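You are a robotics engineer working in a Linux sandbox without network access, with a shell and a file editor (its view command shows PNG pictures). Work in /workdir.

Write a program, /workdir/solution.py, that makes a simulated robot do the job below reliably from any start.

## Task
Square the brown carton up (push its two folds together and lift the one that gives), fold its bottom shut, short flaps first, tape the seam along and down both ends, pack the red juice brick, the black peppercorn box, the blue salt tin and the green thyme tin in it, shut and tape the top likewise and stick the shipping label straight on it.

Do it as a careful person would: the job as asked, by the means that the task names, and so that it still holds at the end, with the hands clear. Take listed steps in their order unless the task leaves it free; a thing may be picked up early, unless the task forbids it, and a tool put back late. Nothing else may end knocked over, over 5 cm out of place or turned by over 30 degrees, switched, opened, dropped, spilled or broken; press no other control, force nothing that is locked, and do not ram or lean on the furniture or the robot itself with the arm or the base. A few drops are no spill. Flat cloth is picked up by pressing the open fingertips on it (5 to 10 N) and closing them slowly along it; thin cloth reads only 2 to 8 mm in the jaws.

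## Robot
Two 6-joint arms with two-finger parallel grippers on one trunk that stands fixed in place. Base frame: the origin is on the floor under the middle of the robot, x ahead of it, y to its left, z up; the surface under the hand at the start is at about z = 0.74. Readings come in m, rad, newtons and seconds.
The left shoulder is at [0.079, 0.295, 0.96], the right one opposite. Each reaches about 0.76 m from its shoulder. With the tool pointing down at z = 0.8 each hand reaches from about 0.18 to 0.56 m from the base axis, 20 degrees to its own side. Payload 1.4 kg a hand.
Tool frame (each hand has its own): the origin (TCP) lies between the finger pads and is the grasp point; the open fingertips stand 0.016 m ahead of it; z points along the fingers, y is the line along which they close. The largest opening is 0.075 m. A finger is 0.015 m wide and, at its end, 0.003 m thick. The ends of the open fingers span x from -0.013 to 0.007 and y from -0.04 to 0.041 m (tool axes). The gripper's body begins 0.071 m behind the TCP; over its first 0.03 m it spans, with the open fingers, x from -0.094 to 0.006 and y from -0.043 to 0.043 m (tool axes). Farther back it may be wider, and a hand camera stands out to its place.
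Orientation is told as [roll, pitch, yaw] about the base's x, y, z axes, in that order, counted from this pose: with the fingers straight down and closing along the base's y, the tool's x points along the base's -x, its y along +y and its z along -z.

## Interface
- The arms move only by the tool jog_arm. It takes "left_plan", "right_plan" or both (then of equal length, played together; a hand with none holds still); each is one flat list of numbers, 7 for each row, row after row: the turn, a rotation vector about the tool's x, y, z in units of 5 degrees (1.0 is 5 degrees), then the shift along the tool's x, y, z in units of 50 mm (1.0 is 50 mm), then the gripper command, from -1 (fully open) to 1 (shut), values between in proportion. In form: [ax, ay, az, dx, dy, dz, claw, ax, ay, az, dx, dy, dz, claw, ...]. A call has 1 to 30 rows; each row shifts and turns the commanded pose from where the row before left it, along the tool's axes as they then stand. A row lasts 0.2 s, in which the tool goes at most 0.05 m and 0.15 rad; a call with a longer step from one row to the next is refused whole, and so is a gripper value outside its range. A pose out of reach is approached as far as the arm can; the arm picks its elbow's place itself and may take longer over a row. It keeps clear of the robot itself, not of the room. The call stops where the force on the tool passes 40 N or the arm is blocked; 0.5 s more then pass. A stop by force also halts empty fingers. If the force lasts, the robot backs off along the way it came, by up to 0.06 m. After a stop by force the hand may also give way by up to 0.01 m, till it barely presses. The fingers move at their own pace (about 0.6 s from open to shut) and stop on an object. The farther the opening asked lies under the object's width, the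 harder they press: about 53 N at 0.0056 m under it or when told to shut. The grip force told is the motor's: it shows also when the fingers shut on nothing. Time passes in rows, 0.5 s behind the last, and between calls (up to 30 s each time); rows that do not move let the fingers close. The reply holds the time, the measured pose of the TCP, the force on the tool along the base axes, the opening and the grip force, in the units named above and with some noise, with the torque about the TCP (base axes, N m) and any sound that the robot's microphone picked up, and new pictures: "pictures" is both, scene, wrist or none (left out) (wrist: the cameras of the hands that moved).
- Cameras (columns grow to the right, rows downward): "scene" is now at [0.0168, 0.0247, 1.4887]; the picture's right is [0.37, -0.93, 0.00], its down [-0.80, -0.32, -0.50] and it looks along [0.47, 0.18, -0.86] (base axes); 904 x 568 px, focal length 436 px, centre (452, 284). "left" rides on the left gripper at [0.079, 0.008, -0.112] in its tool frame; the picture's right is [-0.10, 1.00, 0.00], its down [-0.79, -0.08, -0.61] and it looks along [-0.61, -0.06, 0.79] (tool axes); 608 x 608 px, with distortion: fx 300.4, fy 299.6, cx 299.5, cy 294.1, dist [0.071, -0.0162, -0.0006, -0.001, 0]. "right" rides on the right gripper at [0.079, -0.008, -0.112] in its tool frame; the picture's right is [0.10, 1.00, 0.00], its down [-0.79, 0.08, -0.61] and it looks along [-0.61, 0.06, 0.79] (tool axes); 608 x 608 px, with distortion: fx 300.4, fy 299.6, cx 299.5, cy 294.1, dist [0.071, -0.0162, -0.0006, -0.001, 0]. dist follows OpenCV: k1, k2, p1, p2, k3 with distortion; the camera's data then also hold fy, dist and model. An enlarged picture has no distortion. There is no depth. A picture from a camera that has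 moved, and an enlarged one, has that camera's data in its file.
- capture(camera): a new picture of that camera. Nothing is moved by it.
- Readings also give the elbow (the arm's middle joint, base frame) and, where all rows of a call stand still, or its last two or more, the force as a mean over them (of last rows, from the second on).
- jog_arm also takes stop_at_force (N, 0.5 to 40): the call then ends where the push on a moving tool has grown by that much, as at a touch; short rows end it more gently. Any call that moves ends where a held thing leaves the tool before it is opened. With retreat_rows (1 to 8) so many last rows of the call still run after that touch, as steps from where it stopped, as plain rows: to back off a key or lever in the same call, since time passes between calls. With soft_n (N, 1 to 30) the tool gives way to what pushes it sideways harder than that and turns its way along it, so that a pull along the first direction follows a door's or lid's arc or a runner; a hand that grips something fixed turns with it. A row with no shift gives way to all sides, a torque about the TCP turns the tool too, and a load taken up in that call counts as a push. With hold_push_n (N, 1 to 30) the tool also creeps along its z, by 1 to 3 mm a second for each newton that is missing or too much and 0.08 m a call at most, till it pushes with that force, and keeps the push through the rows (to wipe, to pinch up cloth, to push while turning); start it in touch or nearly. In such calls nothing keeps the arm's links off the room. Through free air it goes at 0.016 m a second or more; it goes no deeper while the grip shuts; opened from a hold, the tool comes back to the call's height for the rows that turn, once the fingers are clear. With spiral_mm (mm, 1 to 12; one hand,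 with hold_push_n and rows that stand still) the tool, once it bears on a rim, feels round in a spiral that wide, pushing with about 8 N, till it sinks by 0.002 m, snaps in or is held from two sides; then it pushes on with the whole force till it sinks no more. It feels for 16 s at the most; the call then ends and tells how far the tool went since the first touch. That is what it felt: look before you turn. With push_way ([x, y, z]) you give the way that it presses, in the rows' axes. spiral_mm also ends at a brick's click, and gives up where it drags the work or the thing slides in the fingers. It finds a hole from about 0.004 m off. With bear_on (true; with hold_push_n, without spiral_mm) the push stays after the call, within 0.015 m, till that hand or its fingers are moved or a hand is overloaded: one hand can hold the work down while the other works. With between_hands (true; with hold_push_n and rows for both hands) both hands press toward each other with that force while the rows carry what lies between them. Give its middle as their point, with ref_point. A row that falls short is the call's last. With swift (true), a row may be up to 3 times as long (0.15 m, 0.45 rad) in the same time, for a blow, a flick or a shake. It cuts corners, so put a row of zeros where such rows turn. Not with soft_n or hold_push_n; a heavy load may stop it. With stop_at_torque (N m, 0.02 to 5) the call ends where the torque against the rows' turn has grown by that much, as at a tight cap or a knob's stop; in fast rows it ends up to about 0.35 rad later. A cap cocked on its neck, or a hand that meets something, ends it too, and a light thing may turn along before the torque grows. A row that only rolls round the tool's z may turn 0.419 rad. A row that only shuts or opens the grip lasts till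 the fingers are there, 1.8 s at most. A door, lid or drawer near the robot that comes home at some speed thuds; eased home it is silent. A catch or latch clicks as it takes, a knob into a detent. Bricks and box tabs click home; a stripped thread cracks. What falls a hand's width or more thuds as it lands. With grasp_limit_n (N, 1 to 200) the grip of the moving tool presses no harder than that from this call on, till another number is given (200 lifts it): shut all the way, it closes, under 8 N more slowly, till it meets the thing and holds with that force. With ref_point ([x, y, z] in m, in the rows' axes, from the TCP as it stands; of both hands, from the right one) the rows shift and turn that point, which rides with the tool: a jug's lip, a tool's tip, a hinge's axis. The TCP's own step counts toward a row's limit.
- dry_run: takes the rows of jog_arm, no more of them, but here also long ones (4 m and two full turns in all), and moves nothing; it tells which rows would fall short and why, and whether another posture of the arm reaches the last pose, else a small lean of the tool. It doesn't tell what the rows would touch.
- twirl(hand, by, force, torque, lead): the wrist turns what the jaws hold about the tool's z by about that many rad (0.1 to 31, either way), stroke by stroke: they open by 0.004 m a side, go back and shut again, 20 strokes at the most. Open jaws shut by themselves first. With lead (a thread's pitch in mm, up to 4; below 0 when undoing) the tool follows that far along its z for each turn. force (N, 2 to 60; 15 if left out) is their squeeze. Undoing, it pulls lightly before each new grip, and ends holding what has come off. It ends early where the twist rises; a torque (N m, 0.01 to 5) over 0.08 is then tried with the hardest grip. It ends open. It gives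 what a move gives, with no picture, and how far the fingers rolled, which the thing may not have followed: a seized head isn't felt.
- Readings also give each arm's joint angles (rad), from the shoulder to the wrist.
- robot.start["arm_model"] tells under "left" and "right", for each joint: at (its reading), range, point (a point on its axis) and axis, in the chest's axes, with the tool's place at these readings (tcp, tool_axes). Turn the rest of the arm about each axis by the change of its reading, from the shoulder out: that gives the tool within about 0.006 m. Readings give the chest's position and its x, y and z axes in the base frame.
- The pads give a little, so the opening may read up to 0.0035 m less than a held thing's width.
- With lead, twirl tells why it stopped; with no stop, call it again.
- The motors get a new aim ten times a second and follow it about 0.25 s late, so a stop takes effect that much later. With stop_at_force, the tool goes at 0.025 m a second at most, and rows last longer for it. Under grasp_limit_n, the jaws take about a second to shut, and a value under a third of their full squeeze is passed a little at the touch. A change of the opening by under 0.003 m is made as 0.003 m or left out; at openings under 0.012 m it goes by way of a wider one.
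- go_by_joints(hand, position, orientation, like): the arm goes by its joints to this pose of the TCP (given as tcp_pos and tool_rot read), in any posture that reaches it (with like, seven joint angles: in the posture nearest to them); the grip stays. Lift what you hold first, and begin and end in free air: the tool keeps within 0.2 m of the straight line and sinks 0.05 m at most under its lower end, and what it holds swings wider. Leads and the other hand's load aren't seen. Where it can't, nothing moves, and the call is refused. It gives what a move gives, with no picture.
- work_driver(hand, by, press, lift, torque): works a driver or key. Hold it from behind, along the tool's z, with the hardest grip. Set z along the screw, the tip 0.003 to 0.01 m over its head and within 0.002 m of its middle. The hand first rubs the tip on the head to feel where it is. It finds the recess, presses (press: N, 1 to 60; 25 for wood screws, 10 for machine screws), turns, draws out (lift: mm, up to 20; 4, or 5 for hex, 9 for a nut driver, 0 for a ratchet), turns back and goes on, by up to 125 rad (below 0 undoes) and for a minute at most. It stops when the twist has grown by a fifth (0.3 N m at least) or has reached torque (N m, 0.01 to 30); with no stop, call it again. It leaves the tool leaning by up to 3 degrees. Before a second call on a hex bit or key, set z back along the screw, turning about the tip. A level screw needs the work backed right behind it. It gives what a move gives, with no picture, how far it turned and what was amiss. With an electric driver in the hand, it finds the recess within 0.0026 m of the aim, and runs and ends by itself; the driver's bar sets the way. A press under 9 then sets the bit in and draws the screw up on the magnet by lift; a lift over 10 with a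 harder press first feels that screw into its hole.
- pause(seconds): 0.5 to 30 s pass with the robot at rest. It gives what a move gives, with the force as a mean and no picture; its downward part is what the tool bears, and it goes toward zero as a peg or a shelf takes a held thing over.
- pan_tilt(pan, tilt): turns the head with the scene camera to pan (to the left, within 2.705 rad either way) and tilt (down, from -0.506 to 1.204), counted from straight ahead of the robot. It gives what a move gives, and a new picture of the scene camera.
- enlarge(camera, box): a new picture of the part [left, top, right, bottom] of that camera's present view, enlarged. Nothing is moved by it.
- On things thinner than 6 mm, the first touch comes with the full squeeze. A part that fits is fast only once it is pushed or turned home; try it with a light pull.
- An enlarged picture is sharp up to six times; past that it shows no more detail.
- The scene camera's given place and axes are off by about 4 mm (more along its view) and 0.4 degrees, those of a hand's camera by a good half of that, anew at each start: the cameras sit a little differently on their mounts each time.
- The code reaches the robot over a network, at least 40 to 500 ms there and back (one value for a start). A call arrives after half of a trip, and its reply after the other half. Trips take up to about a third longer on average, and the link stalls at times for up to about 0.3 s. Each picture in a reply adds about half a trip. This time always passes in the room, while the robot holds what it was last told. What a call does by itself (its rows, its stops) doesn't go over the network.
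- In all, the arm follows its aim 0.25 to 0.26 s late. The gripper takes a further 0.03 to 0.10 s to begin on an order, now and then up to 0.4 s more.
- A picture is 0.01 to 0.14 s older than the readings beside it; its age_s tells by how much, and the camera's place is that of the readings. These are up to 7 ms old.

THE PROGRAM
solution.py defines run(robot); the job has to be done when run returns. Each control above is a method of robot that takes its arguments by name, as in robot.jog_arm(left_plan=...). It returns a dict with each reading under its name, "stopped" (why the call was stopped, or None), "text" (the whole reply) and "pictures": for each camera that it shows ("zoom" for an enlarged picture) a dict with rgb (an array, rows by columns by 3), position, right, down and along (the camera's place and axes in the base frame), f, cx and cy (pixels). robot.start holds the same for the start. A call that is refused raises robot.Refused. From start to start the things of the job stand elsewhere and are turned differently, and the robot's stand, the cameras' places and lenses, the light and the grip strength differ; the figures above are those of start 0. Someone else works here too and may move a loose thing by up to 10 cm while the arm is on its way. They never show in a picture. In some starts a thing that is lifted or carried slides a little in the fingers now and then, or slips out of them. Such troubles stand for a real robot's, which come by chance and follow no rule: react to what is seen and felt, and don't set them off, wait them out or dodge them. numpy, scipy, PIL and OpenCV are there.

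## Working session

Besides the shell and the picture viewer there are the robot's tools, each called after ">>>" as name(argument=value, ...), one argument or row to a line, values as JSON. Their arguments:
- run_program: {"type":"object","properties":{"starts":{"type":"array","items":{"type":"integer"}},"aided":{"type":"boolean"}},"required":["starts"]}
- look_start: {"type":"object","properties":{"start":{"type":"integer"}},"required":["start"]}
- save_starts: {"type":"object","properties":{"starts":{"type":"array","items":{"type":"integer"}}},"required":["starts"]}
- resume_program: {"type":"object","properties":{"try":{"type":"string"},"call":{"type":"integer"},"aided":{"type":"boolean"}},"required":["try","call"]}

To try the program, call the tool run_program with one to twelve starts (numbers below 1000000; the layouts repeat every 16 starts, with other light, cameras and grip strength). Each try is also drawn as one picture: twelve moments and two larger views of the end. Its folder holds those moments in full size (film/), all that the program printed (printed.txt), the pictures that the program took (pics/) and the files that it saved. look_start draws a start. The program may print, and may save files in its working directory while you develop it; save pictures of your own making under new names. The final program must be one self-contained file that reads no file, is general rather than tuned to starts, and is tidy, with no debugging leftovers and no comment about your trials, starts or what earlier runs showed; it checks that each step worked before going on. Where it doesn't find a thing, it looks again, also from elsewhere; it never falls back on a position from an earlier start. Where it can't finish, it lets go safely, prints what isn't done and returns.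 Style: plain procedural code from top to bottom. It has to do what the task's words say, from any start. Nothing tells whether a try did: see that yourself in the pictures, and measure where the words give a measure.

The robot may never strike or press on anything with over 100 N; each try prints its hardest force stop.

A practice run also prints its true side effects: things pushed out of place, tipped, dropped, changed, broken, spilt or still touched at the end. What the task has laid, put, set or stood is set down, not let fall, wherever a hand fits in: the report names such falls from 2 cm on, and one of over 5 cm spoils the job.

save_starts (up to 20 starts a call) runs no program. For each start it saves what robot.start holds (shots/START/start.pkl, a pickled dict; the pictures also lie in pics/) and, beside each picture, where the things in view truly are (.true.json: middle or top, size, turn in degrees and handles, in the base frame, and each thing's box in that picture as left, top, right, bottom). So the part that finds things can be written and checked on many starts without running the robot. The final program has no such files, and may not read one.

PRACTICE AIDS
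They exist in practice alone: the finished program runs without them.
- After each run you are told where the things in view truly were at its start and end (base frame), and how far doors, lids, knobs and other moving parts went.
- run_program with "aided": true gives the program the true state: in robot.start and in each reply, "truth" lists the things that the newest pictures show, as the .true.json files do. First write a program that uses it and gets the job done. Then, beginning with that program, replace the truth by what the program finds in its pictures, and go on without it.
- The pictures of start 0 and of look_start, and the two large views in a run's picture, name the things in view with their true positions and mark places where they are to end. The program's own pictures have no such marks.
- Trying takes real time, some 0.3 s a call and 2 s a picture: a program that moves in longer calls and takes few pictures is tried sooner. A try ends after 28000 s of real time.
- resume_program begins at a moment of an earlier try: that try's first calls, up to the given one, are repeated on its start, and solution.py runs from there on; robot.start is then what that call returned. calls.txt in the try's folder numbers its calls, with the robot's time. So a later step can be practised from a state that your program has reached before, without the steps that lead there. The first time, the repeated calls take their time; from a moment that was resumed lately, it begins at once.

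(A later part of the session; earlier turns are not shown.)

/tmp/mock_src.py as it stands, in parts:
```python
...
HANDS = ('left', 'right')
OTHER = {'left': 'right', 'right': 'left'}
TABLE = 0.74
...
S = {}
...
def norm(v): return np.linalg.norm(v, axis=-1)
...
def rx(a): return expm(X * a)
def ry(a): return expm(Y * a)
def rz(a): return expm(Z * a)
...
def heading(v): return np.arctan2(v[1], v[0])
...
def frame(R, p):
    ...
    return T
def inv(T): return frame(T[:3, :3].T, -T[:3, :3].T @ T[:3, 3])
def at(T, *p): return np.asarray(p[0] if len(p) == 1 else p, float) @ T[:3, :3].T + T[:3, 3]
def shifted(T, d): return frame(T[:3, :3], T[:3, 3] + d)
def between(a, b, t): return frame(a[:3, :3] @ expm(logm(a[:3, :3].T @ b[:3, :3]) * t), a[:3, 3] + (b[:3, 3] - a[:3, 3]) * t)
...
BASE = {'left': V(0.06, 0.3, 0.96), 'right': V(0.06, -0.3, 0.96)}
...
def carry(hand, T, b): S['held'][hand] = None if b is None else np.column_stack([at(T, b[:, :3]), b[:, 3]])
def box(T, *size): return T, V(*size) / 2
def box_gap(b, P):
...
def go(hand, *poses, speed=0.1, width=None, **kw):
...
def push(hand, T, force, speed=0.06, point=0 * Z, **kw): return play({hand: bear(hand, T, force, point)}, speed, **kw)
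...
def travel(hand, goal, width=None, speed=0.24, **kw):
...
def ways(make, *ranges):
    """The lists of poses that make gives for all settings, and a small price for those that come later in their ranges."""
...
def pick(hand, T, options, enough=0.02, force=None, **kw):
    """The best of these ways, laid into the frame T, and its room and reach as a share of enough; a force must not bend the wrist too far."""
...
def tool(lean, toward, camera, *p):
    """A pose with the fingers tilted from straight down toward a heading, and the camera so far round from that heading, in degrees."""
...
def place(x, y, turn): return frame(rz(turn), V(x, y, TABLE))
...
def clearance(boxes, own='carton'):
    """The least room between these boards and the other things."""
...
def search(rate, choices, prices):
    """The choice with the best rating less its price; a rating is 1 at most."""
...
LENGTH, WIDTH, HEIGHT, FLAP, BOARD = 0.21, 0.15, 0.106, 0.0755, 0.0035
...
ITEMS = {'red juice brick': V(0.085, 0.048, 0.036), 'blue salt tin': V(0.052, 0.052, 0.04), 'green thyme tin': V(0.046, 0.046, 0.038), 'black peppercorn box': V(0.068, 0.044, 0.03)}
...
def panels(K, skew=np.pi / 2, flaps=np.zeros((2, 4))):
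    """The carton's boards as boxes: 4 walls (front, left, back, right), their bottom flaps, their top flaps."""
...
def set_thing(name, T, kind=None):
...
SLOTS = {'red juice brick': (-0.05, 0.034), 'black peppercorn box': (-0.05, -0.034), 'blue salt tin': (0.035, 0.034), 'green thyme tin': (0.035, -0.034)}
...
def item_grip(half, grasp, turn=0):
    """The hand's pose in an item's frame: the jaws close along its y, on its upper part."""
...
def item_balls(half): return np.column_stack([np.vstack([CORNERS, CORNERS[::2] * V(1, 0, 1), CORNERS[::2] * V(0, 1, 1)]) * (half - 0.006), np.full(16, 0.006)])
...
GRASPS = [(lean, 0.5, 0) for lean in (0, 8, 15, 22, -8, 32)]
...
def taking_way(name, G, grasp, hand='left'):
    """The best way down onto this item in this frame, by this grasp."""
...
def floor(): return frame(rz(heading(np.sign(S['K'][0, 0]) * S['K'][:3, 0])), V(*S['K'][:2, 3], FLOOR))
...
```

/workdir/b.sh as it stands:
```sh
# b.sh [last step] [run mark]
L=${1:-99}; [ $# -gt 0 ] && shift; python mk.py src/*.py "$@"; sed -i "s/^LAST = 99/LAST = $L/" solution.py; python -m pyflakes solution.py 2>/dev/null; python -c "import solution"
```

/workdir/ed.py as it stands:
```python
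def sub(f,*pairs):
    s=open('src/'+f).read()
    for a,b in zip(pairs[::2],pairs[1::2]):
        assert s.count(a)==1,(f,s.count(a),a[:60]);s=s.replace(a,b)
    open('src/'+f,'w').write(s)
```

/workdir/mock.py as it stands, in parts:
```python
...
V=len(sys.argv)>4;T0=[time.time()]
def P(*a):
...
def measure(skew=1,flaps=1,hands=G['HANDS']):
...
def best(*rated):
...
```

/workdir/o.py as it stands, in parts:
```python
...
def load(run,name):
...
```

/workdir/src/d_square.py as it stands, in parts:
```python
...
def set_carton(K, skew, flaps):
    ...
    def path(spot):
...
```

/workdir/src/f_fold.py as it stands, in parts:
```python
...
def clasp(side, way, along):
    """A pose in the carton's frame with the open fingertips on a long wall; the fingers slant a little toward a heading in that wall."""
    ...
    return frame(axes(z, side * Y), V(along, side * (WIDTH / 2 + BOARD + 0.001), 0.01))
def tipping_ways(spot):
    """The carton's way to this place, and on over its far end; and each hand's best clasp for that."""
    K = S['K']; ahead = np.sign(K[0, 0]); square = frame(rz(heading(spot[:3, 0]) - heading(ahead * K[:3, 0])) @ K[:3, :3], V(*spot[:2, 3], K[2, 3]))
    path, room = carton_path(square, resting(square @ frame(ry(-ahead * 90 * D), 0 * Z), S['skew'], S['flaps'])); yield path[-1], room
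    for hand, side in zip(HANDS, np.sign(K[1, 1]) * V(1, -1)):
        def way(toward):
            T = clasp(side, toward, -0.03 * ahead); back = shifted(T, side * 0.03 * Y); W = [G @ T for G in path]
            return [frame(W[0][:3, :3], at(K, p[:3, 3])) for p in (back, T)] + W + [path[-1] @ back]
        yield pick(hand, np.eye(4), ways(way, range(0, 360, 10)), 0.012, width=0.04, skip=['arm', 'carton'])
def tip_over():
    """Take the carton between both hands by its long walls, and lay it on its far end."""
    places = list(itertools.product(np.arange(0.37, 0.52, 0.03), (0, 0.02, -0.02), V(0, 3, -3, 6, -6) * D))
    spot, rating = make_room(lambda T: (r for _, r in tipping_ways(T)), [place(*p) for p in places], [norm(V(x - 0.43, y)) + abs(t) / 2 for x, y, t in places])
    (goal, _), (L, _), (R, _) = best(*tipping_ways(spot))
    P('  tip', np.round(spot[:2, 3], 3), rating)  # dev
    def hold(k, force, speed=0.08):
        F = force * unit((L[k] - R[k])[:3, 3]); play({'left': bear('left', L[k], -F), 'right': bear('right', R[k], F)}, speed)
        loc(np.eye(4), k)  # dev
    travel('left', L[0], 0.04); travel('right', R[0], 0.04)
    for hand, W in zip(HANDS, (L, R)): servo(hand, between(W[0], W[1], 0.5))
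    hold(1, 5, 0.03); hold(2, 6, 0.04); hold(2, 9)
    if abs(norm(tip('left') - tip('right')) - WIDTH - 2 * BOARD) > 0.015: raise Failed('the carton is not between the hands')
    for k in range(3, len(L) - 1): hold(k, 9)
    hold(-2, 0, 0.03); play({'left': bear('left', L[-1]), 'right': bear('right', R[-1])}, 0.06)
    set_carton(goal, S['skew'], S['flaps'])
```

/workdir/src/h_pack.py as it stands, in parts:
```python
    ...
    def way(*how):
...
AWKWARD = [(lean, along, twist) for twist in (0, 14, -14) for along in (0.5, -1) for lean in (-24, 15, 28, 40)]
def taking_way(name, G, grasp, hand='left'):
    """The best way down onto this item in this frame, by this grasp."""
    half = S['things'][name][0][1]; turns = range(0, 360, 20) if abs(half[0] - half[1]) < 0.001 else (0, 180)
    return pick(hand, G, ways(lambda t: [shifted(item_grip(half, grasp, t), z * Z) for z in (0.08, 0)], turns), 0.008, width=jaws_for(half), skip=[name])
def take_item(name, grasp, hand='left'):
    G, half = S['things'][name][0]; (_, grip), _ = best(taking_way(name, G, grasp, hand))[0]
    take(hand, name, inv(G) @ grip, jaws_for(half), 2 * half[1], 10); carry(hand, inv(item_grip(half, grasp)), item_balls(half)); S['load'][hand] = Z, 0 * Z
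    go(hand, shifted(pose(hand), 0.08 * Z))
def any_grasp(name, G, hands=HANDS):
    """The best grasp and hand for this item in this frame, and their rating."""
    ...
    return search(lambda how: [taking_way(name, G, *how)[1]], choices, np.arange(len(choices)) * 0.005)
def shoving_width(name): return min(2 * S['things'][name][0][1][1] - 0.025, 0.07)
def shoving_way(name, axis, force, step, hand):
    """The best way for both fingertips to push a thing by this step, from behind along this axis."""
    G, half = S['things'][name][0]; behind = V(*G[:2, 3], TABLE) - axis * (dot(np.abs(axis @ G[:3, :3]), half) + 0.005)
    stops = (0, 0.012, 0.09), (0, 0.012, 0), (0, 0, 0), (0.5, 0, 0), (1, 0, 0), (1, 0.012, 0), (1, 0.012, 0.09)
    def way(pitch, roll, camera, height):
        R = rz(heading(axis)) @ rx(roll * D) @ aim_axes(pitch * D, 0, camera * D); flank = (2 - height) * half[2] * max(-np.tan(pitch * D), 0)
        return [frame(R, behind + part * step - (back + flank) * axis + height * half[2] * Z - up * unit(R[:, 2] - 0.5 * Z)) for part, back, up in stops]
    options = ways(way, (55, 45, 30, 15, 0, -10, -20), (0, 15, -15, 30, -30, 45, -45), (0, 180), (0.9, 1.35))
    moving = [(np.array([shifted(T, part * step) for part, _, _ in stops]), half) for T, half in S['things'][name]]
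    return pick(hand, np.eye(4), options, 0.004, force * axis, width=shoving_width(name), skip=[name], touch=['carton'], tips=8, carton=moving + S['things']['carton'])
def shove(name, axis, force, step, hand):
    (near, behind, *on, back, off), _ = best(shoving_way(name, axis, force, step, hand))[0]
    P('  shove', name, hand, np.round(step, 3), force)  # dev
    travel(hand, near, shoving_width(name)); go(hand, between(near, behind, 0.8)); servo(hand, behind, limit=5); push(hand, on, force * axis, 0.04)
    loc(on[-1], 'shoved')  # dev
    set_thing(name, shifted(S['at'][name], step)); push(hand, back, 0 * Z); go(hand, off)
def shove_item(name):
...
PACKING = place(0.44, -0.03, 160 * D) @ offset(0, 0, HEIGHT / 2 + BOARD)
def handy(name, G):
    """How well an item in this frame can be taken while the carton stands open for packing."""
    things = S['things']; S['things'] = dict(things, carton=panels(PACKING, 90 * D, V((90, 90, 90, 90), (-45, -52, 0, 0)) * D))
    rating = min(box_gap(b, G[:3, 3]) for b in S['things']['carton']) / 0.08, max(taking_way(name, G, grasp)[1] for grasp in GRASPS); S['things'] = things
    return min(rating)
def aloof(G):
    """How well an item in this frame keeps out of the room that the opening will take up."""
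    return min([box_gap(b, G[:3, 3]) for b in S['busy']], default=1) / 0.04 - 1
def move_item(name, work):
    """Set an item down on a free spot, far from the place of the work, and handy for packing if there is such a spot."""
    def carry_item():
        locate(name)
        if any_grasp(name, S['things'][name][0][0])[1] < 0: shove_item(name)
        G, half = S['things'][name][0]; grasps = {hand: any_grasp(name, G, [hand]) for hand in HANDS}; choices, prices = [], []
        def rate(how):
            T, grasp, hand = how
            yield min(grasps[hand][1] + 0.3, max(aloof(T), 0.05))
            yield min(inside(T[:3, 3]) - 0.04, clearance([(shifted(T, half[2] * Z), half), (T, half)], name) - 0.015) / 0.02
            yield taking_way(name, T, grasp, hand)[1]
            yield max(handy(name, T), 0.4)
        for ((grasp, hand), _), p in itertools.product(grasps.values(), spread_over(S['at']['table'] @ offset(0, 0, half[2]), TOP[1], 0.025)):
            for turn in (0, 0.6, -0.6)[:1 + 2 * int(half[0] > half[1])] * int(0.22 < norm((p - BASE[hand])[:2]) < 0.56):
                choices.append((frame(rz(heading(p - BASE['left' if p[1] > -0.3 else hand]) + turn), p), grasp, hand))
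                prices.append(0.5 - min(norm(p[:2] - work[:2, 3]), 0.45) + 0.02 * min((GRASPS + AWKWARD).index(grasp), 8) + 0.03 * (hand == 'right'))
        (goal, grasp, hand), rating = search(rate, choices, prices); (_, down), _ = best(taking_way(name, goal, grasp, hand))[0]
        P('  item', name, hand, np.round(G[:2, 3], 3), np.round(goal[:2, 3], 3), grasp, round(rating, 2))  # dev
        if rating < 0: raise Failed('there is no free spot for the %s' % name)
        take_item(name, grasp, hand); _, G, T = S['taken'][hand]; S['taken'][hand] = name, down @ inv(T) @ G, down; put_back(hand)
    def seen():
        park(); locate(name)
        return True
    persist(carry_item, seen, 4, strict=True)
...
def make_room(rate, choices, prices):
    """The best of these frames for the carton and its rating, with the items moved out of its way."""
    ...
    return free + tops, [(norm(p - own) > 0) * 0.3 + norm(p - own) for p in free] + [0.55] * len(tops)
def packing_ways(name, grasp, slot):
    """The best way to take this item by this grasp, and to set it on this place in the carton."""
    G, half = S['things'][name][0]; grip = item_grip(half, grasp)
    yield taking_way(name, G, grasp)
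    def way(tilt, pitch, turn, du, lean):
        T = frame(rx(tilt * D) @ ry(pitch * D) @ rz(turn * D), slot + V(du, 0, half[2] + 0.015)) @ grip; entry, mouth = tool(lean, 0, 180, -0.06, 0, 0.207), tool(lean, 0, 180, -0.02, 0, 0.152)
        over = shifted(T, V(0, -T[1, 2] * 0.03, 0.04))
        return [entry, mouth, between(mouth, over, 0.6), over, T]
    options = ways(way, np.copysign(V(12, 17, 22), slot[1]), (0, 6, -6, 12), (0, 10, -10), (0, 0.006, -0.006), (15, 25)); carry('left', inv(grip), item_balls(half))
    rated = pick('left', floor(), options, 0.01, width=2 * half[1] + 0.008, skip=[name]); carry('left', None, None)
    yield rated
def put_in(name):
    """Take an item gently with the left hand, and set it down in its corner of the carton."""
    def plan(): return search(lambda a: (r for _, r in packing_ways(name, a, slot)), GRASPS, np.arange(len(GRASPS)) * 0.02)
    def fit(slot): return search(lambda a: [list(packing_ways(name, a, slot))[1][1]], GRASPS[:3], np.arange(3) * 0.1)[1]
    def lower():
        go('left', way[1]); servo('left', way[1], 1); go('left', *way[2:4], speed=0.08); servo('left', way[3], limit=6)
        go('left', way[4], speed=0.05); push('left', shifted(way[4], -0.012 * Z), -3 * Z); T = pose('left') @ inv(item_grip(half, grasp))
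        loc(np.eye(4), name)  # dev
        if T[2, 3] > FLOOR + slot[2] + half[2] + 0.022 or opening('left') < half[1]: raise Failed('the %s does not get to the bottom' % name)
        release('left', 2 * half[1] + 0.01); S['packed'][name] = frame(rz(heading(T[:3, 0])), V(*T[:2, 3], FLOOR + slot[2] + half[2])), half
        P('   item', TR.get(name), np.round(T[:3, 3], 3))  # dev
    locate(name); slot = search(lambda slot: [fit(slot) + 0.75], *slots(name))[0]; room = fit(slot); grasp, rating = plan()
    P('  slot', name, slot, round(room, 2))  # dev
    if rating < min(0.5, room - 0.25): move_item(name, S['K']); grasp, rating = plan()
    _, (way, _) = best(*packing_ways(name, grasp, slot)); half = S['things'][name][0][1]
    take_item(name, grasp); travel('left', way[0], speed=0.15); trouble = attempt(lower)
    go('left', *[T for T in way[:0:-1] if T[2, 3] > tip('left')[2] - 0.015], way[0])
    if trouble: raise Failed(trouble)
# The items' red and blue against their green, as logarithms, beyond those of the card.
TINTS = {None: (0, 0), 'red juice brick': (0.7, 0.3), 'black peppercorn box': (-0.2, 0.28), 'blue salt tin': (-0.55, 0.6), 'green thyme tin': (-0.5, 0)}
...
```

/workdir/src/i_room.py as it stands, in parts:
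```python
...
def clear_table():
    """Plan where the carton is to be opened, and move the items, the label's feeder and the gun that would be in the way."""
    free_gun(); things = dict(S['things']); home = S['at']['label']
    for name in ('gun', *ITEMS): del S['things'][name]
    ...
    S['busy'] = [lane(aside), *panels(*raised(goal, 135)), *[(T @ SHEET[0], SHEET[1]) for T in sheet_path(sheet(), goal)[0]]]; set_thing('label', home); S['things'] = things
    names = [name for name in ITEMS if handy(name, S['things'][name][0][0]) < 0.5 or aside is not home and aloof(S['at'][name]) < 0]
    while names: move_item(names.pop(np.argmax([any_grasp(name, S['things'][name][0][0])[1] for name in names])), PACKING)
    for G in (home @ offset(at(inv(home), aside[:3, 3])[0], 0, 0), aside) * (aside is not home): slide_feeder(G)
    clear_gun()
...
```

```bash
cd /workdir && cat > e_.py <<'E'
from ed import sub
sub('f_fold.py',
'''def tipping_ways(spot):
    """The carton's way to this place, and on over its far end; and each hand's best clasp for that."""
    K = S['K']; ahead''', '''def tipping_ways(K, spot):
    """The carton's way from this frame to this place, and on over its far end; and each hand's best clasp for that, of which the left one need not turn along."""
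    ahead''',
'''        def way(toward):
            T = clasp(side, toward, -0.03 * ahead); back = shifted(T, side * 0.03 * Y); W = [G @ T for G in path]
            return [frame(W[0][:3, :3], at(K, p[:3, 3])) for p in (back, T)] + W + [path[-1] @ back]
        yield pick(hand, np.eye(4), ways(way, range(0, 360, 10)), 0.012, width=0.04, skip=['arm', 'carton'])
def tip_over():
    """Take the carton between both hands by its long walls, and lay it on its far end."""
    places = list(itertools.product(np.arange(0.37, 0.52, 0.03), (0, 0.02, -0.02), V(0, 3, -3, 6, -6) * D))
    spot, rating = make_room(lambda T: (r for _, r in tipping_ways(T)), [place(*p) for p in places], [norm(V(x - 0.43, y)) + abs(t) / 2 for x, y, t in places])
    (goal, _), (L, _), (R, _) = best(*tipping_ways(spot))
''', '''        def way(toward, turns, off):
            T = clasp(side, toward, -0.03 * ahead); W = [frame((G if turns else square)[:3, :3] @ T[:3, :3], at(G, T[:3, 3])) for G in path]
            return [frame(W[0][:3, :3], at(K, T[:3, 3] + side * back * Y)) for back in (off, 0)] + W + [shifted(W[-1], side * off * square[:3, 1])]
        rated = [pick(hand, np.eye(4), ways(way, range(0, 360, 10), [turns], [off]), 0.012, width=0.04, skip=['arm', 'carton']) for turns, off in ((True, 0.03), (False, 0.02))[:1 + (hand == 'left')]]
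        yield rated[0] if rated[0][1] > rated[-1][1] - 0.8 else (rated[-1][0], rated[-1][1] - 0.8)
def shove_carton(K, spot):
    """Push the carton along the table, to where both hands can get at its long walls."""
    choices = [(axis, 1, far * axis, hand) for far in (0.03, 0.05, 0.07, 0.09) for axis in (*K[:3, :2].T, *-K[:3, :2].T) for hand in HANDS]
    def rate(how):
        G = shifted(K, how[2]); yield clearance(panels(G, S['skew'], S['flaps'])) / 0.02
        yield from (rating + 0.8 for _, rating in tipping_ways(G, spot))
        yield shoving_way('carton', *how)[1]
    shove('carton', *search(rate, choices, [3 * norm(how[2]) for how in choices])[0]); measure(1, 6)
def tip_over():
    """Take the carton between both hands by its long walls, and lay it on its far end."""
    places = list(itertools.product(np.arange(0.34, 0.52, 0.03), (0, 0.02, -0.02), V(0, 3, -3, 6, -6) * D))
    def rate(T): return (rating for _, rating in tipping_ways(S['K'], T))
    for shoves in range(3):
        spot, rating = make_room(rate, [place(*p) for p in places], [norm(V(x - 0.43, y)) + abs(t) / 2 for x, y, t in places])
        if rating > -0.5 or shoves == 2: break
        shove_carton(S['K'], place(0.37, 0, 0))
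    (goal, _), (L, _), (R, _) = best(*tipping_ways(S['K'], spot))
''',
"travel('left', L[0], 0.04); travel('right', R[0], 0.04)", "travel('left', L[0], 0 if np.allclose(L[0][:3, :3], L[-1][:3, :3]) else 0.04); travel('right', R[0], 0.04)")
sub('h_pack.py',
"def shoving_width(name): return min(2 * S['things'][name][0][1][1] - 0.025, 0.07)",
"def bulk(name): return box(S['K'], LENGTH + 2 * BOARD, WIDTH + 2 * BOARD, HEIGHT) if name == 'carton' else S['things'][name][0]\ndef shoving_width(name): return min(2 * bulk(name)[1][1] - 0.025, 0.07)",
"G, half = S['things'][name][0]; behind = V(*G[:2, 3], TABLE) - axis", "G, half = bulk(name); behind = G[:3, 3] - half[2] * Z - axis",
"""    return pick(hand, np.eye(4), options, 0.004, force * axis, width=shoving_width(name), skip=[name], touch=['carton'], tips=8, carton=moving + S['things']['carton'])""",
"""    return pick(hand, np.eye(4), options, 0.004, force * axis, width=shoving_width(name), skip={name} - {'carton'}, touch=['carton'], tips=8, carton=moving + S['things']['carton'] * (name != 'carton'))""",
"    set_thing(name, shifted(S['at'][name], step)); push(hand, back, 0 * Z); go(hand, off)",
"    if name == 'carton': set_carton(shifted(S['K'], step), S['skew'], S['flaps'])\n    else: set_thing(name, shifted(S['at'][name], step))\n    push(hand, back, 0 * Z); go(hand, off)")
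E
python e_.py; (time FROM=s6 python mock.py 111_start89 s1 99) 2>&1 | tail -40
```

```text
  shove carton left [-0.013 -0.027 -0.   ] 1
   low tip_over [2.3, 0.2, 0.8]
  tip [0.37 0.  ] 0.19999999999999996
  move left [ 0.435 -0.045  0.795] 155 0.54
   low bend_flap [1.0, -0.2]
TROUBLE the hands cannot reach that
   low bend_flap [1.0, -0.2]
  slot red juice brick [-0.05   0.034  0.   ] 0.84
  item red juice brick right [ 0.609 -0.283] [ 0.291 -0.248] (32, 0.5, 0) 1
   low put_in [1.0, -0.4]
  slot black peppercorn box [-0.05  -0.034  0.   ] 0.91
  item black peppercorn box right [ 0.15  -0.708] [ 0.291 -0.248] (0, 0.5, 0) 1
   low put_in [1.0, -0.4]
  slot blue salt tin [0.035 0.034 0.   ] 0.98
  item blue salt tin right [ 0.22  -0.566] [ 0.291 -0.248] (0, 0.5, 0) 1
  slot green thyme tin [ 0.035 -0.034  0.   ] 0.51
  item green thyme tin right [ 0.238 -0.796] [ 0.291 -0.248] (15, 0.5, 0) 1
  spot [0.435 0.045 0.795]
  shove label right [0.103 0.109 0.   ] 10.5
  shove label right [0.103 0.109 0.   ] 10.5
  shove label right [0.034 0.036 0.   ] 10.5
DONE [62s]

real	1m2.303s
user	1m0.237s
sys	0m2.052s
```

```bash
cd /workdir && (time FROM=s4 python mock.py 111_start82 s1 99) 2>&1 | tail -40
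```

```text
   low crease [0.2]
   low tip_over [2.0, 0.2, 0.9]
  tip [ 0.43 -0.02] 0.19999999999999996
  move left [ 0.45  -0.025  0.795] 160 0.9
  move left [ 0.45  -0.025  0.795] 160 0.9
  slot red juice brick [-0.05   0.034  0.   ] 0.84
  item red juice brick right [ 0.326 -0.494] [ 0.29  -0.246] (0, 0.5, 0) 1
   low put_in [1.0, -0.4]
  slot black peppercorn box [-0.05  -0.034  0.   ] 0.91
  item black peppercorn box right [ 0.432 -0.458] [ 0.29  -0.246] (0, 0.5, 0) 1
   low put_in [1.0, -0.4]
  slot blue salt tin [0.035 0.034 0.   ] 0.98
  item blue salt tin right [ 0.026 -0.548] [ 0.29  -0.246] (0, 0.5, 0) 1
  slot green thyme tin [ 0.035 -0.034  0.   ] 0.51
  item green thyme tin right [ 0.309 -0.794] [ 0.29  -0.246] (22, 0.5, 0) 1
   low lay_label [0.1, 1.0]
DONE [55s]

real	0m55.348s
user	0m53.527s
sys	0m1.995s
```

```bash
cd /workdir && cat > x42.py <<'E'
from o import *
def lm(tag):
    s=pickle.loads(pickle.load(open('/tmp/mark_%s.pkl'%tag,'rb')))[0];S.update(s)
def packing_ways(name, grasp, slot, hand):
    G, half = S['things'][name][0]; grip = item_grip(half, grasp)
    yield taking_way(name, G, grasp, hand)
    def way(tilt, pitch, turn, du, lean):
        T = frame(rx(tilt * D) @ ry(pitch * D) @ rz(turn * D), slot + V(du, 0, half[2] + 0.015)) @ grip; entry, mouth = tool(lean, 0, 180, -0.06, 0, 0.207), tool(lean, 0, 180, -0.02, 0, 0.152)
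        over = shifted(T, V(0, -T[1, 2] * 0.03, 0.04))
        return [entry, mouth, between(mouth, over, 0.6), over, T]
    options = ways(way, np.copysign(V(12, 17, 22), slot[1]), (0, 6, -6, 12), (0, 10, -10), (0, 0.006, -0.006), (15, 25)); carry(hand, inv(grip), item_balls(half))
    rated = pick(hand, floor(), options, 0.01, width=2 * half[1] + 0.008, skip=[name,'arm']); carry(hand, None, None)
    yield rated
for tag in ('111_start89_spread','2_spread'):
  lm(tag);S['quiet']=True
  for name in SLOTS:
    for hand in HANDS:
        print(name[:5],hand,[[round(float(max(r,-9)),1) for _,r in packing_ways(name,g,V(*SLOTS[name],0),hand)] for g in GRASPS])
E
python x42.py
```

```text
red j left [[-9.0, 0.8], [-9.0, 0.9], [-9.0, 0.9], [-9.0, 0.6], [-9.0, -0.1], [-9.0, -0.4]]
red j right [[-9.0, 1.0], [-9.0, 1.0], [-9.0, 0.9], [-9.0, 0.6], [-9.0, 1.0], [1.0, -0.4]]
black left [[-9.0, 1.0], [-9.0, 1.0], [-9.0, 1.0], [-9.0, 0.0], [-9.0, 1.0], [-9.0, -0.4]]
black right [[1.0, 1.0], [1.0, 0.9], [1.0, 1.0], [1.0, 0.0], [1.0, 0.8], [1.0, -0.4]]
blue  left [[-9.0, -9.0], [-9.0, -9.0], [-9.0, 1.0], [-9.0, 1.0], [-9.0, -9.0], [-9.0, 0.8]]
blue  right [[1.0, -0.9], [1.0, 0.6], [1.0, 1.0], [1.0, 1.0], [0.9, -1.0], [1.0, 0.8]]
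green left [[-9.0, -9.0], [-9.0, 0.5], [-9.0, 1.0], [-9.0, 1.0], [-9.0, -9.0], [-9.0, 0.8]]
green right [[-9.0, -0.9], [-9.0, 0.5], [1.0, 1.0], [1.0, 1.0], [1.0, -1.8], [1.0, 0.8]]
red j left [[-9.0, 0.8], [-9.0, 0.9], [-9.0, 0.9], [-9.0, 0.6], [-9.0, -0.1], [-9.0, -0.4]]
red j right [[1.0, 1.0], [1.0, 1.0], [1.0, 0.9], [1.0, 0.6], [1.0, 1.0], [1.0, -0.4]]
black left [[-9.0, 1.0], [-9.0, 1.0], [-9.0, 1.0], [-9.0, 0.0], [-9.0, 1.0], [-9.0, -0.4]]
black right [[1.0, 0.7], [1.0, 0.8], [1.0, 0.9], [1.0, 0.0], [1.0, 0.8], [1.0, -0.4]]
blue  left [[-9.0, -9.0], [-9.0, -9.0], [-9.0, 1.0], [-9.0, 1.0], [-9.0, -9.0], [-9.0, 0.8]]
blue  right [[1.0, -0.9], [1.0, 0.6], [1.0, 1.0], [1.0, 1.0], [1.0, -1.0], [1.0, 0.8]]
green left [[-9.0, -9.0], [-9.0, 0.5], [-9.0, 1.0], [-9.0, 1.0], [-9.0, -9.0], [-9.0, 0.8]]
green right [[-9.0, -0.9], [-9.0, 0.5], [-9.0, 1.0], [1.0, 1.0], [-0.8, -9.0], [0.6, 0.8]]
```

```bash
cd /workdir && cat > e_.py <<'E'
from ed import sub
s=open('src/h_pack.py').read()
a=s.index('def packing_ways');b=s.index("# The items' red and blue")
body=s[a:b].replace("'left'",'hand')
open('src/h_pack.py','w').write(s[:a]+body+s[b:])
sub('h_pack.py',
"def packing_ways(name, grasp, slot):", "def packing_ways(name, slot, grasp, hand):",
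"yield taking_way(name, G, grasp)\n", "yield taking_way(name, G, grasp, hand)\n",
"Take an item gently with the left hand, and", "Take an item gently, and",
"    def plan(): return search(lambda a: (r for _, r in packing_ways(name, a, slot)), GRASPS, np.arange(len(GRASPS)) * 0.02)\n",
"    def plan(): return search(lambda how: (r for _, r in packing_ways(name, slot, *how)), HOLDS, [0.02 * GRASPS.index(grasp) + 0.2 * (grasp[0] > 30) + 0.1 * HANDS.index(hand) for grasp, hand in HOLDS])\n",
"search(lambda a: [list(packing_ways(name, a, slot))[1][1]], GRASPS[:3], np.arange(3) * 0.1)[1]", "search(lambda grasp: [list(packing_ways(name, slot, grasp, 'left'))[1][1]], GRASPS[:3], np.arange(3) * 0.1)[1]",
"room = fit(slot); grasp, rating = plan()", "room = fit(slot); (grasp, hand), rating = plan()",
"move_item(name, S['K']); grasp, rating = plan()", "move_item(name, S['K']); (grasp, hand), rating = plan()",
"best(*packing_ways(name, grasp, slot))", "best(*packing_ways(name, slot, grasp, hand))",
"take_item(name, grasp); travel", "take_item(name, grasp, hand); travel",
"P('  slot', name, slot, round(room, 2))", "P('  slot', name, slot, round(room, 2), hand, grasp, round(rating, 2))",
"def taking_way(name, G, grasp, hand='left'):", "HOLDS = list(itertools.product(GRASPS, HANDS))\ndef taking_way(name, G, grasp, hand):",
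"def take_item(name, grasp, hand='left'):", "def take_item(name, grasp, hand):",
"max(taking_way(name, G, grasp)[1] for grasp in GRASPS); S['things'] = things", "search(lambda how: [taking_way(name, G, *how)[1]], HOLDS[:8], np.zeros(8))[1]; S['things'] = things",
"frame(rz(heading(p - BASE['left' if p[1] > -0.3 else hand]) + turn), p)", "frame(rz(heading(p - BASE['left' if p[1] > -0.15 else 'right']) + turn), p)")
E
python e_.py; cat mm.sh; (LAY=8 python mock.py 111_start89 s1 99 > /tmp/m8.out 2>&1 &) ; (time python mock.py 111_start89 s1 99) 2>&1 | tail -40; cat /tmp/m8.out
```

```text
# mm.sh mark last run... : mock runs, two at a time, one line each
m=$1; l=$2; shift; shift
printf '%s\n' "$@" | OMP_NUM_THREADS=1 OPENBLAS_NUM_THREADS=1 xargs -P2 -I{} sh -c "python mock.py {} $m $l > /tmp/mock_{}.txt 2>&1"
for r in "$@"; do echo "$r: $(sed 's/  */ /g; s/\[ /[/g; s/ \]/]/g' /tmp/mock_$r.txt | grep -v ^Stopped | tr '\n' '|' | cut -c1-${W:-900})"; done
  feeder [ 0.028 -0.35   0.   ] opening [ 0.42  -0.005] 32
  item blue salt tin right [0.407 0.167] [ 0.203 -0.549] (32, 0.5, 0) 1
  item green thyme tin right [ 0.43  -0.234] [ 0.221 -0.779] (0, 0.5, 0) 1
  item black peppercorn box right [0.284 0.013] [ 0.185 -0.672] (0, 0.5, 0) 1
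  item red juice brick right [0.529 0.055] [ 0.609 -0.283] (28, -1, -14) 0.58
  shove label right [ 0.02 -0.02  0.  ] 10.5
   low shove [0.1]
  shove label left [-0.106 -0.107  0.   ] 10.5
  shove label left [-0.106 -0.107  0.   ] 10.5
  shove label right [-0.035 -0.036  0.   ] 10.5
  opening [ 0.42  -0.005] 32 0.96 []
  gun spot [-0.001 -0.508] -1 0.66 ready 0.8
  opening spot [ 0.42  -0.005] 32 0.96
  move left [ 0.405 -0.025  0.868] 155 0.88
  shove carton left [-0.013 -0.027 -0.   ] 1
   low tip_over [2.3, 0.2, 0.8]
  tip [0.37 0.  ] 0.19999999999999996
  move left [ 0.435 -0.045  0.795] 155 0.54
   low bend_flap [1.0, -0.2]
TROUBLE the hands cannot reach that
   low bend_flap [1.0, -0.2]
  slot red juice brick [-0.05   0.034  0.   ] 0.84 right (22, 0.5, 0) 0.6
  slot black peppercorn box [-0.05  -0.034  0.   ] 0.8 right (8, 0.5, 0) 0.82
  slot blue salt tin [0.035 0.034 0.   ] 0.98 right (15, 0.5, 0) 0.98
  slot green thyme tin [ 0.035 -0.034  0.   ] 0.51 right (15, 0.5, 0) 0.58
  spot [0.435 0.045 0.795]
  shove label right [0.103 0.109 0.   ] 10.5
  shove label right [0.103 0.109 0.   ] 10.5
  shove label right [0.034 0.036 0.   ] 10.5
DONE [156s]

real	2m36.706s
user	2m26.484s
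sys	0m9.284s
  feeder [ 0.028 -0.35   0.   ] opening [ 0.42  -0.005] 32
  item red juice brick right [ 0.416 -0.086] [ 0.203 -0.69 ] (-8, 0.5, 0) 0.87
  item blue salt tin right [ 0.529 -0.017] [ 0.203 -0.549] (22, 0.5, 0) 1
  item green thyme tin right [ 0.366 -0.004] [ 0.256 -0.778] (0, 0.5, 0) 0.77
  item black peppercorn box left [0.42  0.149] [0.414 0.159] (0, 0.5, 0) 0.05
  shove label right [ 0.02 -0.02  0.  ] 10.5
   low shove [0.1]
  shove label left [-0.106 -0.107  0.   ] 10.5
  shove label left [-0.106 -0.107  0.   ] 10.5
  shove label right [-0.035 -0.036  0.   ] 10.5
  opening [ 0.42  -0.005] 32 0.96 ['black peppercorn box']
  gun spot [-0.001 -0.508] -1 0.66 ready 0.8
Traceback (most recent call last):
  File "/workdir/mock.py", line 54, in <module>
    G['run'](S['robot'])
    ~~~~~~~~^^^^^^^^^^^^
  File "sol", line 1622, in run
  File "sol", line 709, in attempt
  File "sol", line 884, in square_up
  File "sol", line 717, in persist
  File "sol", line 709, in attempt
  File "sol", line 867, in open_carton
  File "sol", line 806, in place_sheet
  File "sol", line 1402, in make_room
  File "sol", line 1387, in move_item
  File "sol", line 717, in persist
  File "sol", line 709, in attempt
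  File "sol", line 1381, in carry_item
TypeError: type numpy.ndarray doesn't define __round__ method
```

```bash
cd /workdir && cat > e_.py <<'E'
from ed import sub
sub('h_pack.py',
"rating = min(box_gap(b, G[:3, 3]) for b in S['things']['carton']) / 0.08", "rating = min(box_gap(b, G[:3, 3])[0] for b in S['things']['carton']) / 0.08",
"min([box_gap(b, G[:3, 3]) for b in S['busy']], default=1)", "min([box_gap(b, G[:3, 3])[0] for b in S['busy']], default=1)",
"            yield min(grasps[hand][1] + 0.3, max(aloof(T), 0.05))\n", "            yield min(grasps[hand][1] + 0.3, max(aloof(T), 0.3))\n",
"            yield max(handy(name, T), 0.4)\n", "            yield max(handy(name, T), 0.4)\n            if aloof(T) < 0: yield max(any_grasp(name, T, [OTHER[hand]])[1] - 0.6, 0.05)\n",
"and handy for packing if there is such a spot.", "and handy for packing if there is such a spot; else where the other hand can take it on.")
sub('i_room.py',
"""    names = [name for name in ITEMS if handy(name, S['things'][name][0][0]) < 0.5 or aside is not home and aloof(S['at'][name]) < 0]
    while names: move_item(names.pop(np.argmax([any_grasp(name, S['things'][name][0][0])[1] for name in names])), PACKING)
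""", """    for least in (0.5, -np.inf):
        names = [name for name in ITEMS if handy(name, S['things'][name][0][0]) < least or aside is not home and aloof(S['at'][name]) < 0]
        while names: move_item(names.pop(np.argmax([any_grasp(name, S['things'][name][0][0])[1] for name in names])), PACKING)
""")
E
python e_.py; (python mock.py 111_start82 s1 99 > /tmp/m2.out 2>&1 &) ; (time LAY=8 python mock.py 111_start89 s1 99) 2>&1 | tail -40; cat /tmp/m2.out
```

```text
  feeder [ 0.028 -0.35   0.   ] opening [ 0.42  -0.005] 32
  item red juice brick right [ 0.416 -0.086] [ 0.203 -0.69 ] (-8, 0.5, 0) 0.87
  item blue salt tin right [ 0.529 -0.017] [ 0.203 -0.549] (22, 0.5, 0) 1
  item green thyme tin right [ 0.366 -0.004] [ 0.256 -0.778] (0, 0.5, 0) 0.77
  item black peppercorn box left [0.42  0.149] [0.414 0.159] (0, 0.5, 0) 0.3
  item black peppercorn box right [0.414 0.159] [ 0.609 -0.283] (40, 0.5, -14) 0.69
  shove label right [ 0.02 -0.02  0.  ] 10.5
   low shove [0.1]
  shove label left [-0.106 -0.107  0.   ] 10.5
  shove label left [-0.106 -0.107  0.   ] 10.5
  shove label right [-0.035 -0.036  0.   ] 10.5
  opening [ 0.42  -0.005] 32 0.96 []
  gun spot [-0.001 -0.508] -1 0.66 ready 0.8
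  opening spot [ 0.42  -0.005] 32 0.96
  move left [ 0.405 -0.025  0.868] 155 0.88
  shove carton left [-0.013 -0.027 -0.   ] 1
   low tip_over [2.3, 0.2, 0.8]
  tip [0.37 0.  ] 0.19999999999999996
  move left [ 0.435 -0.045  0.795] 155 0.54
   low bend_flap [1.0, -0.2]
TROUBLE the hands cannot reach that
   low bend_flap [1.0, -0.2]
  slot red juice brick [-0.05   0.034  0.   ] 0.84 right (0, 0.5, 0) 1
  slot black peppercorn box [-0.05  -0.034  0.   ] 0.91 right (22, 0.5, 0) 0.04
  item black peppercorn box right [ 0.609 -0.283] [ 0.15  -0.708] (22, 0.5, 0) 1
  slot blue salt tin [0.035 0.034 0.   ] 0.98 right (15, 0.5, 0) 0.98
  slot green thyme tin [ 0.035 -0.034  0.   ] 0.51 right (15, 0.5, 0) 0.58
  spot [0.435 0.045 0.795]
  shove label right [0.103 0.109 0.   ] 10.5
  shove label right [0.103 0.109 0.   ] 10.5
  shove label right [0.034 0.036 0.   ] 10.5
DONE [179s]

real	2m59.682s
user	2m49.849s
sys	0m8.282s
  feeder [0. 0. 0.] opening [ 0.48 -0.08] -8
  item red juice brick right [ 0.42  -0.029] [ 0.326 -0.529] (0, 0.5, 0) 1
  item blue salt tin right [ 0.503 -0.12 ] [ 0.274 -0.759] (0, 0.5, 0) 1
  item green thyme tin right [ 0.652 -0.038] [ 0.414 -0.476] (40, 0.5, 0) 0.51
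  item black peppercorn box right [ 0.574 -0.088] [ 0.044 -0.565] (-24, 0.5, 14) 0.5
  opening [ 0.48 -0.08] -8 0.0 []
  gun spot [ 0.225 -0.548] -110 1.0 ready 1.0
  opening spot [ 0.48 -0.08] -8 0.0
   low open_carton [0.3, 0.5, 1.0, 1.0]
   low move_carton [0.4]
  move left [ 0.42  -0.045  0.868] 165 0.36
  move left [ 0.42  -0.045  0.868] 165 1.0
   low crease [0.2]
   low tip_over [2.0, 0.2, 0.9]
  tip [ 0.43 -0.02] 0.19999999999999996
  move left [ 0.45  -0.025  0.795] 160 0.9
  move left [ 0.45  -0.025  0.795] 160 0.9
  slot red juice brick [-0.05   0.034  0.   ] 0.84 right (15, 0.5, 0) 0.34
  item red juice brick right [ 0.326 -0.529] [ 0.361 -0.388] (15, -1, 0) 1
  slot black peppercorn box [-0.05  -0.034  0.   ] 0.91 right (15, 0.5, 0) 0.8
  slot blue salt tin [0.035 0.034 0.   ] 0.98 right (15, 0.5, 0) 0.98
  slot green thyme tin [ 0.035 -0.034  0.   ] 0.51 right (15, 0.5, 0) 0.58
   low lay_label [0.1, 1.0]
DONE [93s]
```

```bash
cd /workdir && cat > e_.py <<'E'
from ed import sub
sub('h_pack.py',
"yield max(any_grasp(name, T, [OTHER[hand]])[1] - 0.6, 0.05)\n", "yield max(0.05, *[taking_way(name, T, plain, OTHER[hand])[1] - 0.6 for plain in GRASPS[:3]])\n")
E
python e_.py; sh b.sh; cp -r src old/src_114
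```

```text
(no output)
```

>>> run_program(
  starts=[82,88,89],
  aided=true,
)

```text
start 82: the program ran to its end; ended at 521 s after 263 calls; force stops 0; side effects: none; picture: runs/114_start82/film.png
truly, at the start (base frame, m): brown carton middle [0.368, -0.245, 0.742], turned -166.0 degrees; red juice brick middle [0.421, -0.031, 0.758], turned -65.0 degrees; brown carton inside top [0.357, -0.199, 0.818], turned -166.0 degrees; black peppercorn box middle [0.576, -0.089, 0.755], turned -54.0 degrees; blue salt tin middle [0.504, -0.121, 0.76], turned 34.0 degrees; green thyme tin middle [0.653, -0.038, 0.759], turned 104.0 degrees; shipping label middle [0.627, -0.218, 0.815], turned -128.0 degrees; brown carton back wall middle [0.222, -0.28, 0.751], turned to 178.0 degrees (shut 90.0, open 0.0); brown carton back top flap middle [0.243, -0.369, 0.751], turned to 0.0 degrees (shut 90.0, open 0.0); brown carton front bottom flap middle [0.346, -0.156, 0.742], turned to 0.0 degrees (shut 90.0, open 0.0); brown carton back bottom flap middle [0.2, -0.191, 0.751], turned to 0.0 degrees (shut 90.0, open 0.0); brown carton left bottom flap middle [0.376, -0.153, 0.748], turned to 0.0 degrees (shut 90.0, open 0.0); brown carton right bottom flap middle [0.172, -0.202, 0.744], turned to -0.0 degrees (shut 90.0, open 0.0); brown carton left wall middle [0.397, -0.238, 0.748], turned to 2.0 degrees (shut 90.0, open 0.0); brown carton front top flap middle [0.389, -0.334, 0.742], turned to 0.0 degrees (shut 90.0, open 0.0); brown carton left top flap middle [0.417, -0.323, 0.748], turned to 0.0 degrees (shut 90.0, open 0.0)
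truly, at the end (base frame, m): brown carton middle [0.473, -0.088, 0.742], turned -102.0 degrees; red juice brick middle [0.316, -0.519, 0.758], turned 139.0 degrees; brown carton inside top [0.427, -0.078, 0.819], turned -102.0 degrees; black peppercorn box middle [0.009, -0.539, 0.755], turned 127.0 degrees; blue salt tin middle [0.286, -0.761, 0.76], turned 8.0 degrees; green thyme tin middle [0.43, -0.484, 0.759], turned 58.0 degrees; shipping label middle [0.627, -0.218, 0.815], turned -128.0 degrees; brown carton right bottom flap middle [0.349, -0.246, 0.744], turned to -0.0 degrees (shut 90.0, open 0.0); brown carton back bottom flap middle [0.352, -0.215, 0.751], turned to 0.0 degrees (shut 90.0, open 0.0); brown carton back wall middle [0.441, -0.235, 0.751], turned to 178.0 degrees (shut 90.0, open 0.0); leaflet middle [0.539, -0.583, 0.873], turned -138.0 degrees; red tape gun middle [0.215, -0.564, 0.769], turned -132.0 degrees
truly, parts that move: brown carton back wall turns from 90 (shut) to 0 (open) degrees: 178 at the start, 178 to 178 on the way, 178 at the end; brown carton back top flap turns from 90 (shut) to 0 (open) degrees: 0 at the start, 0 to 0.5 on the way, 0.3 at the end; brown carton front bottom flap turns from 90 (shut) to 0 (open) degrees: 0 at the start, 0 to 0 on the way, -0 at the end; brown carton back bottom flap turns from 90 (shut) to 0 (open) degrees: 0 at the start, 0 to 0 on the way, 0 at the end; brown carton left bottom flap turns from 90 (shut) to 0 (open) degrees: 0 at the start, 0 to 0.4 on the way, 0.4 at the end; brown carton right bottom flap turns from 90 (shut) to 0 (open) degrees: -0 at the start, -0 to -0 on the way, -0 at the end; brown carton left wall turns from 90 (shut) to 0 (open) degrees: 2 at the start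, 2 to 2 on the way, 2 at the end; brown carton front top flap turns from 90 (shut) to 0 (open) degrees: 0 at the start, 0 to 0 on the way, 0 at the end
Stopped, as the hands cannot reach that. Not done: squaring the carton up, standing it bottom up, folding the bottom, taping the bottom, turning the carton over, packing, folding the top, taping the top, putting the gun back, putting the feeder back, sticking the label on.

start 88: the program ran to its end; ended at 637 s after 315 calls; force stops 0; side effects: none; picture: runs/114_start88/film.png
truly, at the start (base frame, m): brown carton middle [0.251, -0.18, 0.742], turned -135.0 degrees; red juice brick middle [0.415, -0.086, 0.758], turned 83.0 degrees; brown carton inside top [0.218, -0.147, 0.818], turned -135.0 degrees; black peppercorn box middle [0.42, 0.15, 0.755], turned -49.0 degrees; blue salt tin middle [0.529, -0.017, 0.76], turned 35.0 degrees; green thyme tin middle [0.366, -0.004, 0.759], turned -91.0 degrees; shipping label middle [0.495, -0.142, 0.815], turned -135.0 degrees; brown carton front top flap middle [0.316, -0.245, 0.742], turned to 0.0 degrees (shut 90.0, open 0.0); brown carton left top flap middle [0.334, -0.221, 0.748], turned to 0.0 degrees (shut 90.0, open 0.0); brown carton back top flap middle [0.21, -0.351, 0.751], turned to 0.0 degrees (shut 90.0, open 0.0); brown carton left wall middle [0.272, -0.159, 0.748], turned to 2.0 degrees (shut 90.0, open 0.0); brown carton back wall middle [0.145, -0.286, 0.751], turned to 178.0 degrees (shut 90.0, open 0.0); brown carton left bottom flap middle [0.21, -0.097, 0.748], turned to 0.0 degrees (shut 90.0, open 0.0); brown carton front bottom flap middle [0.186, -0.116, 0.742], turned to 0.0 degrees (shut 90.0, open 0.0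); brown carton back bottom flap middle [0.08, -0.222, 0.751], turned to 0.0 degrees (shut 90.0, open 0.0); label feeder middle [0.513, -0.16, 0.777], turned -135.0 degrees
truly, at the end (base frame, m): brown carton middle [0.251, -0.18, 0.742], turned -135.0 degrees; red juice brick middle [0.187, -0.536, 0.758], turned -96.0 degrees; brown carton inside top [0.218, -0.147, 0.818], turned -135.0 degrees; black peppercorn box middle [0.255, -0.71, 0.755], turned 81.0 degrees; blue salt tin middle [0.259, -0.815, 0.76], turned -34.0 degrees; green thyme tin middle [0.187, -0.677, 0.759], turned -162.0 degrees; shipping label middle [0.509, -0.155, 0.815], turned -135.0 degrees; leaflet middle [0.455, -0.533, 0.873], turned -135.0 degrees; brown carton back top flap middle [0.21, -0.351, 0.751], turned to 0.0 degrees (shut 90.0, open 0.0); brown carton front top flap middle [0.316, -0.245, 0.742], turned to 0.0 degrees (shut 90.0, open 0.0); brown carton left top flap middle [0.334, -0.221, 0.748], turned to 0.0 degrees (shut 90.0, open 0.0); brown carton back wall middle [0.145, -0.286, 0.751], turned to 178.0 degrees (shut 90.0, open 0.0)
truly, parts that move: brown carton front top flap turns from 90 (shut) to 0 (open) degrees: 0 at the start, 0 to 0 on the way, 0 at the end; brown carton left top flap turns from 90 (shut) to 0 (open) degrees: 0 at the start, 0 to 0 on the way, 0 at the end; brown carton back top flap turns from 90 (shut) to 0 (open) degrees: 0 at the start, 0 to 0 on the way, 0 at the end; brown carton left wall turns from 90 (shut) to 0 (open) degrees: 2 at the start, 2 to 2 on the way, 2 at the end; brown carton back wall turns from 90 (shut) to 0 (open) degrees: 178 at the start, 178 to 178 on the way, 178 at the end; brown carton left bottom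 flap turns from 90 (shut) to 0 (open) degrees: 0 at the start, 0 to 0 on the way, 0 at the end; brown carton front bottom flap turns from 90 (shut) to 0 (open) degrees: 0 at the start, 0 to 0 on the way, 0 at the end; brown carton back bottom flap turns from 90 (shut) to 0 (open) degrees: 0 at the start, 0 to 0 on the way, 0 at the end
Stopped, as the label's feeder does not slide. Not done: making room, squaring the carton up, standing it bottom up, folding the bottom, taping the bottom, turning the carton over, packing, folding the top, taping the top, putting the gun back, putting the feeder back, sticking the label on.

start 89: the program ran to its end; ended at 351 s after 212 calls; force stops 0; side effects: kc thyme was dropped, not set down; green thyme tin was let fall 7 cm into its place; picture: runs/114_start89/film.png
truly, at the start (base frame, m): brown carton middle [0.251, -0.18, 0.742], turned -135.0 degrees; red juice brick middle [0.53, 0.056, 0.758], turned -106.0 degrees; brown carton inside top [0.218, -0.147, 0.818], turned -135.0 degrees; black peppercorn box middle [0.285, 0.013, 0.755], turned 167.0 degrees; blue salt tin middle [0.408, 0.167, 0.76], turned 38.0 degrees; green thyme tin middle [0.431, -0.234, 0.759], turned 127.0 degrees; shipping label middle [0.495, -0.142, 0.815], turned -135.0 degrees; brown carton left bottom flap middle [0.21, -0.097, 0.748], turned to 0.0 degrees (shut 90.0, open 0.0); brown carton front top flap middle [0.316, -0.245, 0.742], turned to 0.0 degrees (shut 90.0, open 0.0); brown carton left top flap middle [0.334, -0.221, 0.748], turned to 0.0 degrees (shut 90.0, open 0.0); brown carton back top flap middle [0.21, -0.351, 0.751], turned to 0.0 degrees (shut 90.0, open 0.0); brown carton front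 bottom flap middle [0.186, -0.116, 0.742], turned to 0.0 degrees (shut 90.0, open 0.0); brown carton left wall middle [0.272, -0.159, 0.748], turned to 2.0 degrees (shut 90.0, open 0.0); brown carton back wall middle [0.145, -0.286, 0.751], turned to 178.0 degrees (shut 90.0, open 0.0); leaflet middle [0.455, -0.533, 0.873], turned -135.0 degrees; label feeder middle [0.513, -0.16, 0.777], turned -135.0 degrees
truly, at the end (base frame, m): brown carton middle [0.251, -0.18, 0.742], turned -135.0 degrees; red juice brick middle [0.53, 0.056, 0.758], turned -106.0 degrees; brown carton inside top [0.218, -0.147, 0.818], turned -135.0 degrees; black peppercorn box middle [0.285, 0.013, 0.755], turned 167.0 degrees; blue salt tin middle [0.203, -0.548, 0.76], turned -2.0 degrees; green thyme tin middle [0.432, -0.238, 0.763], turned 72.0 degrees; shipping label middle [0.495, -0.142, 0.815], turned -135.0 degrees; leaflet middle [0.455, -0.533, 0.873], turned -135.0 degrees; brown carton back top flap middle [0.21, -0.351, 0.751], turned to 0.0 degrees (shut 90.0, open 0.0); brown carton front top flap middle [0.316, -0.245, 0.742], turned to 0.0 degrees (shut 90.0, open 0.0); brown carton left top flap middle [0.334, -0.221, 0.748], turned to 0.0 degrees (shut 90.0, open 0.0); brown carton back wall middle [0.145, -0.286, 0.751], turned to 178.0 degrees (shut 90.0, open 0.0)
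truly, parts that move: brown carton left bottom flap turns from 90 (shut) to 0 (open) degrees: 0 at the start, 0 to 0 on the way, 0 at the end; brown carton front top flap turns from 90 (shut) to 0 (open) degrees: 0 at the start, 0 to 0 on the way, 0 at the end; brown carton left top flap turns from 90 (shut) to 0 (open) degrees: 0 at the start, 0 to 0 on the way, 0 at the end; brown carton back top flap turns from 90 (shut) to 0 (open) degrees: 0 at the start, 0 to 0 on the way, 0 at the end; brown carton front bottom flap turns from 90 (shut) to 0 (open) degrees: 0 at the start, 0 to 0 on the way, 0 at the end; brown carton left wall turns from 90 (shut) to 0 (open) degrees: 2 at the start, 2 to 2 on the way, 2 at the end; brown carton back wall turns from 90 (shut) to 0 (open) degrees: 178 at the start, 178 to 178 on the way, 178 at the end; brown carton back bottom flap turns from 90 (shut) to 0 (open) degrees: 0 at the start, 0 to 0 on the way, 0 at the end
Stopped, as the green thyme tin is not where it was. Not done: making room, squaring the carton up, standing it bottom up, folding the bottom, taping the bottom, turning the carton over, packing, folding the top, taping the top, putting the gun back, putting the feeder back, sticking the label on.
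```

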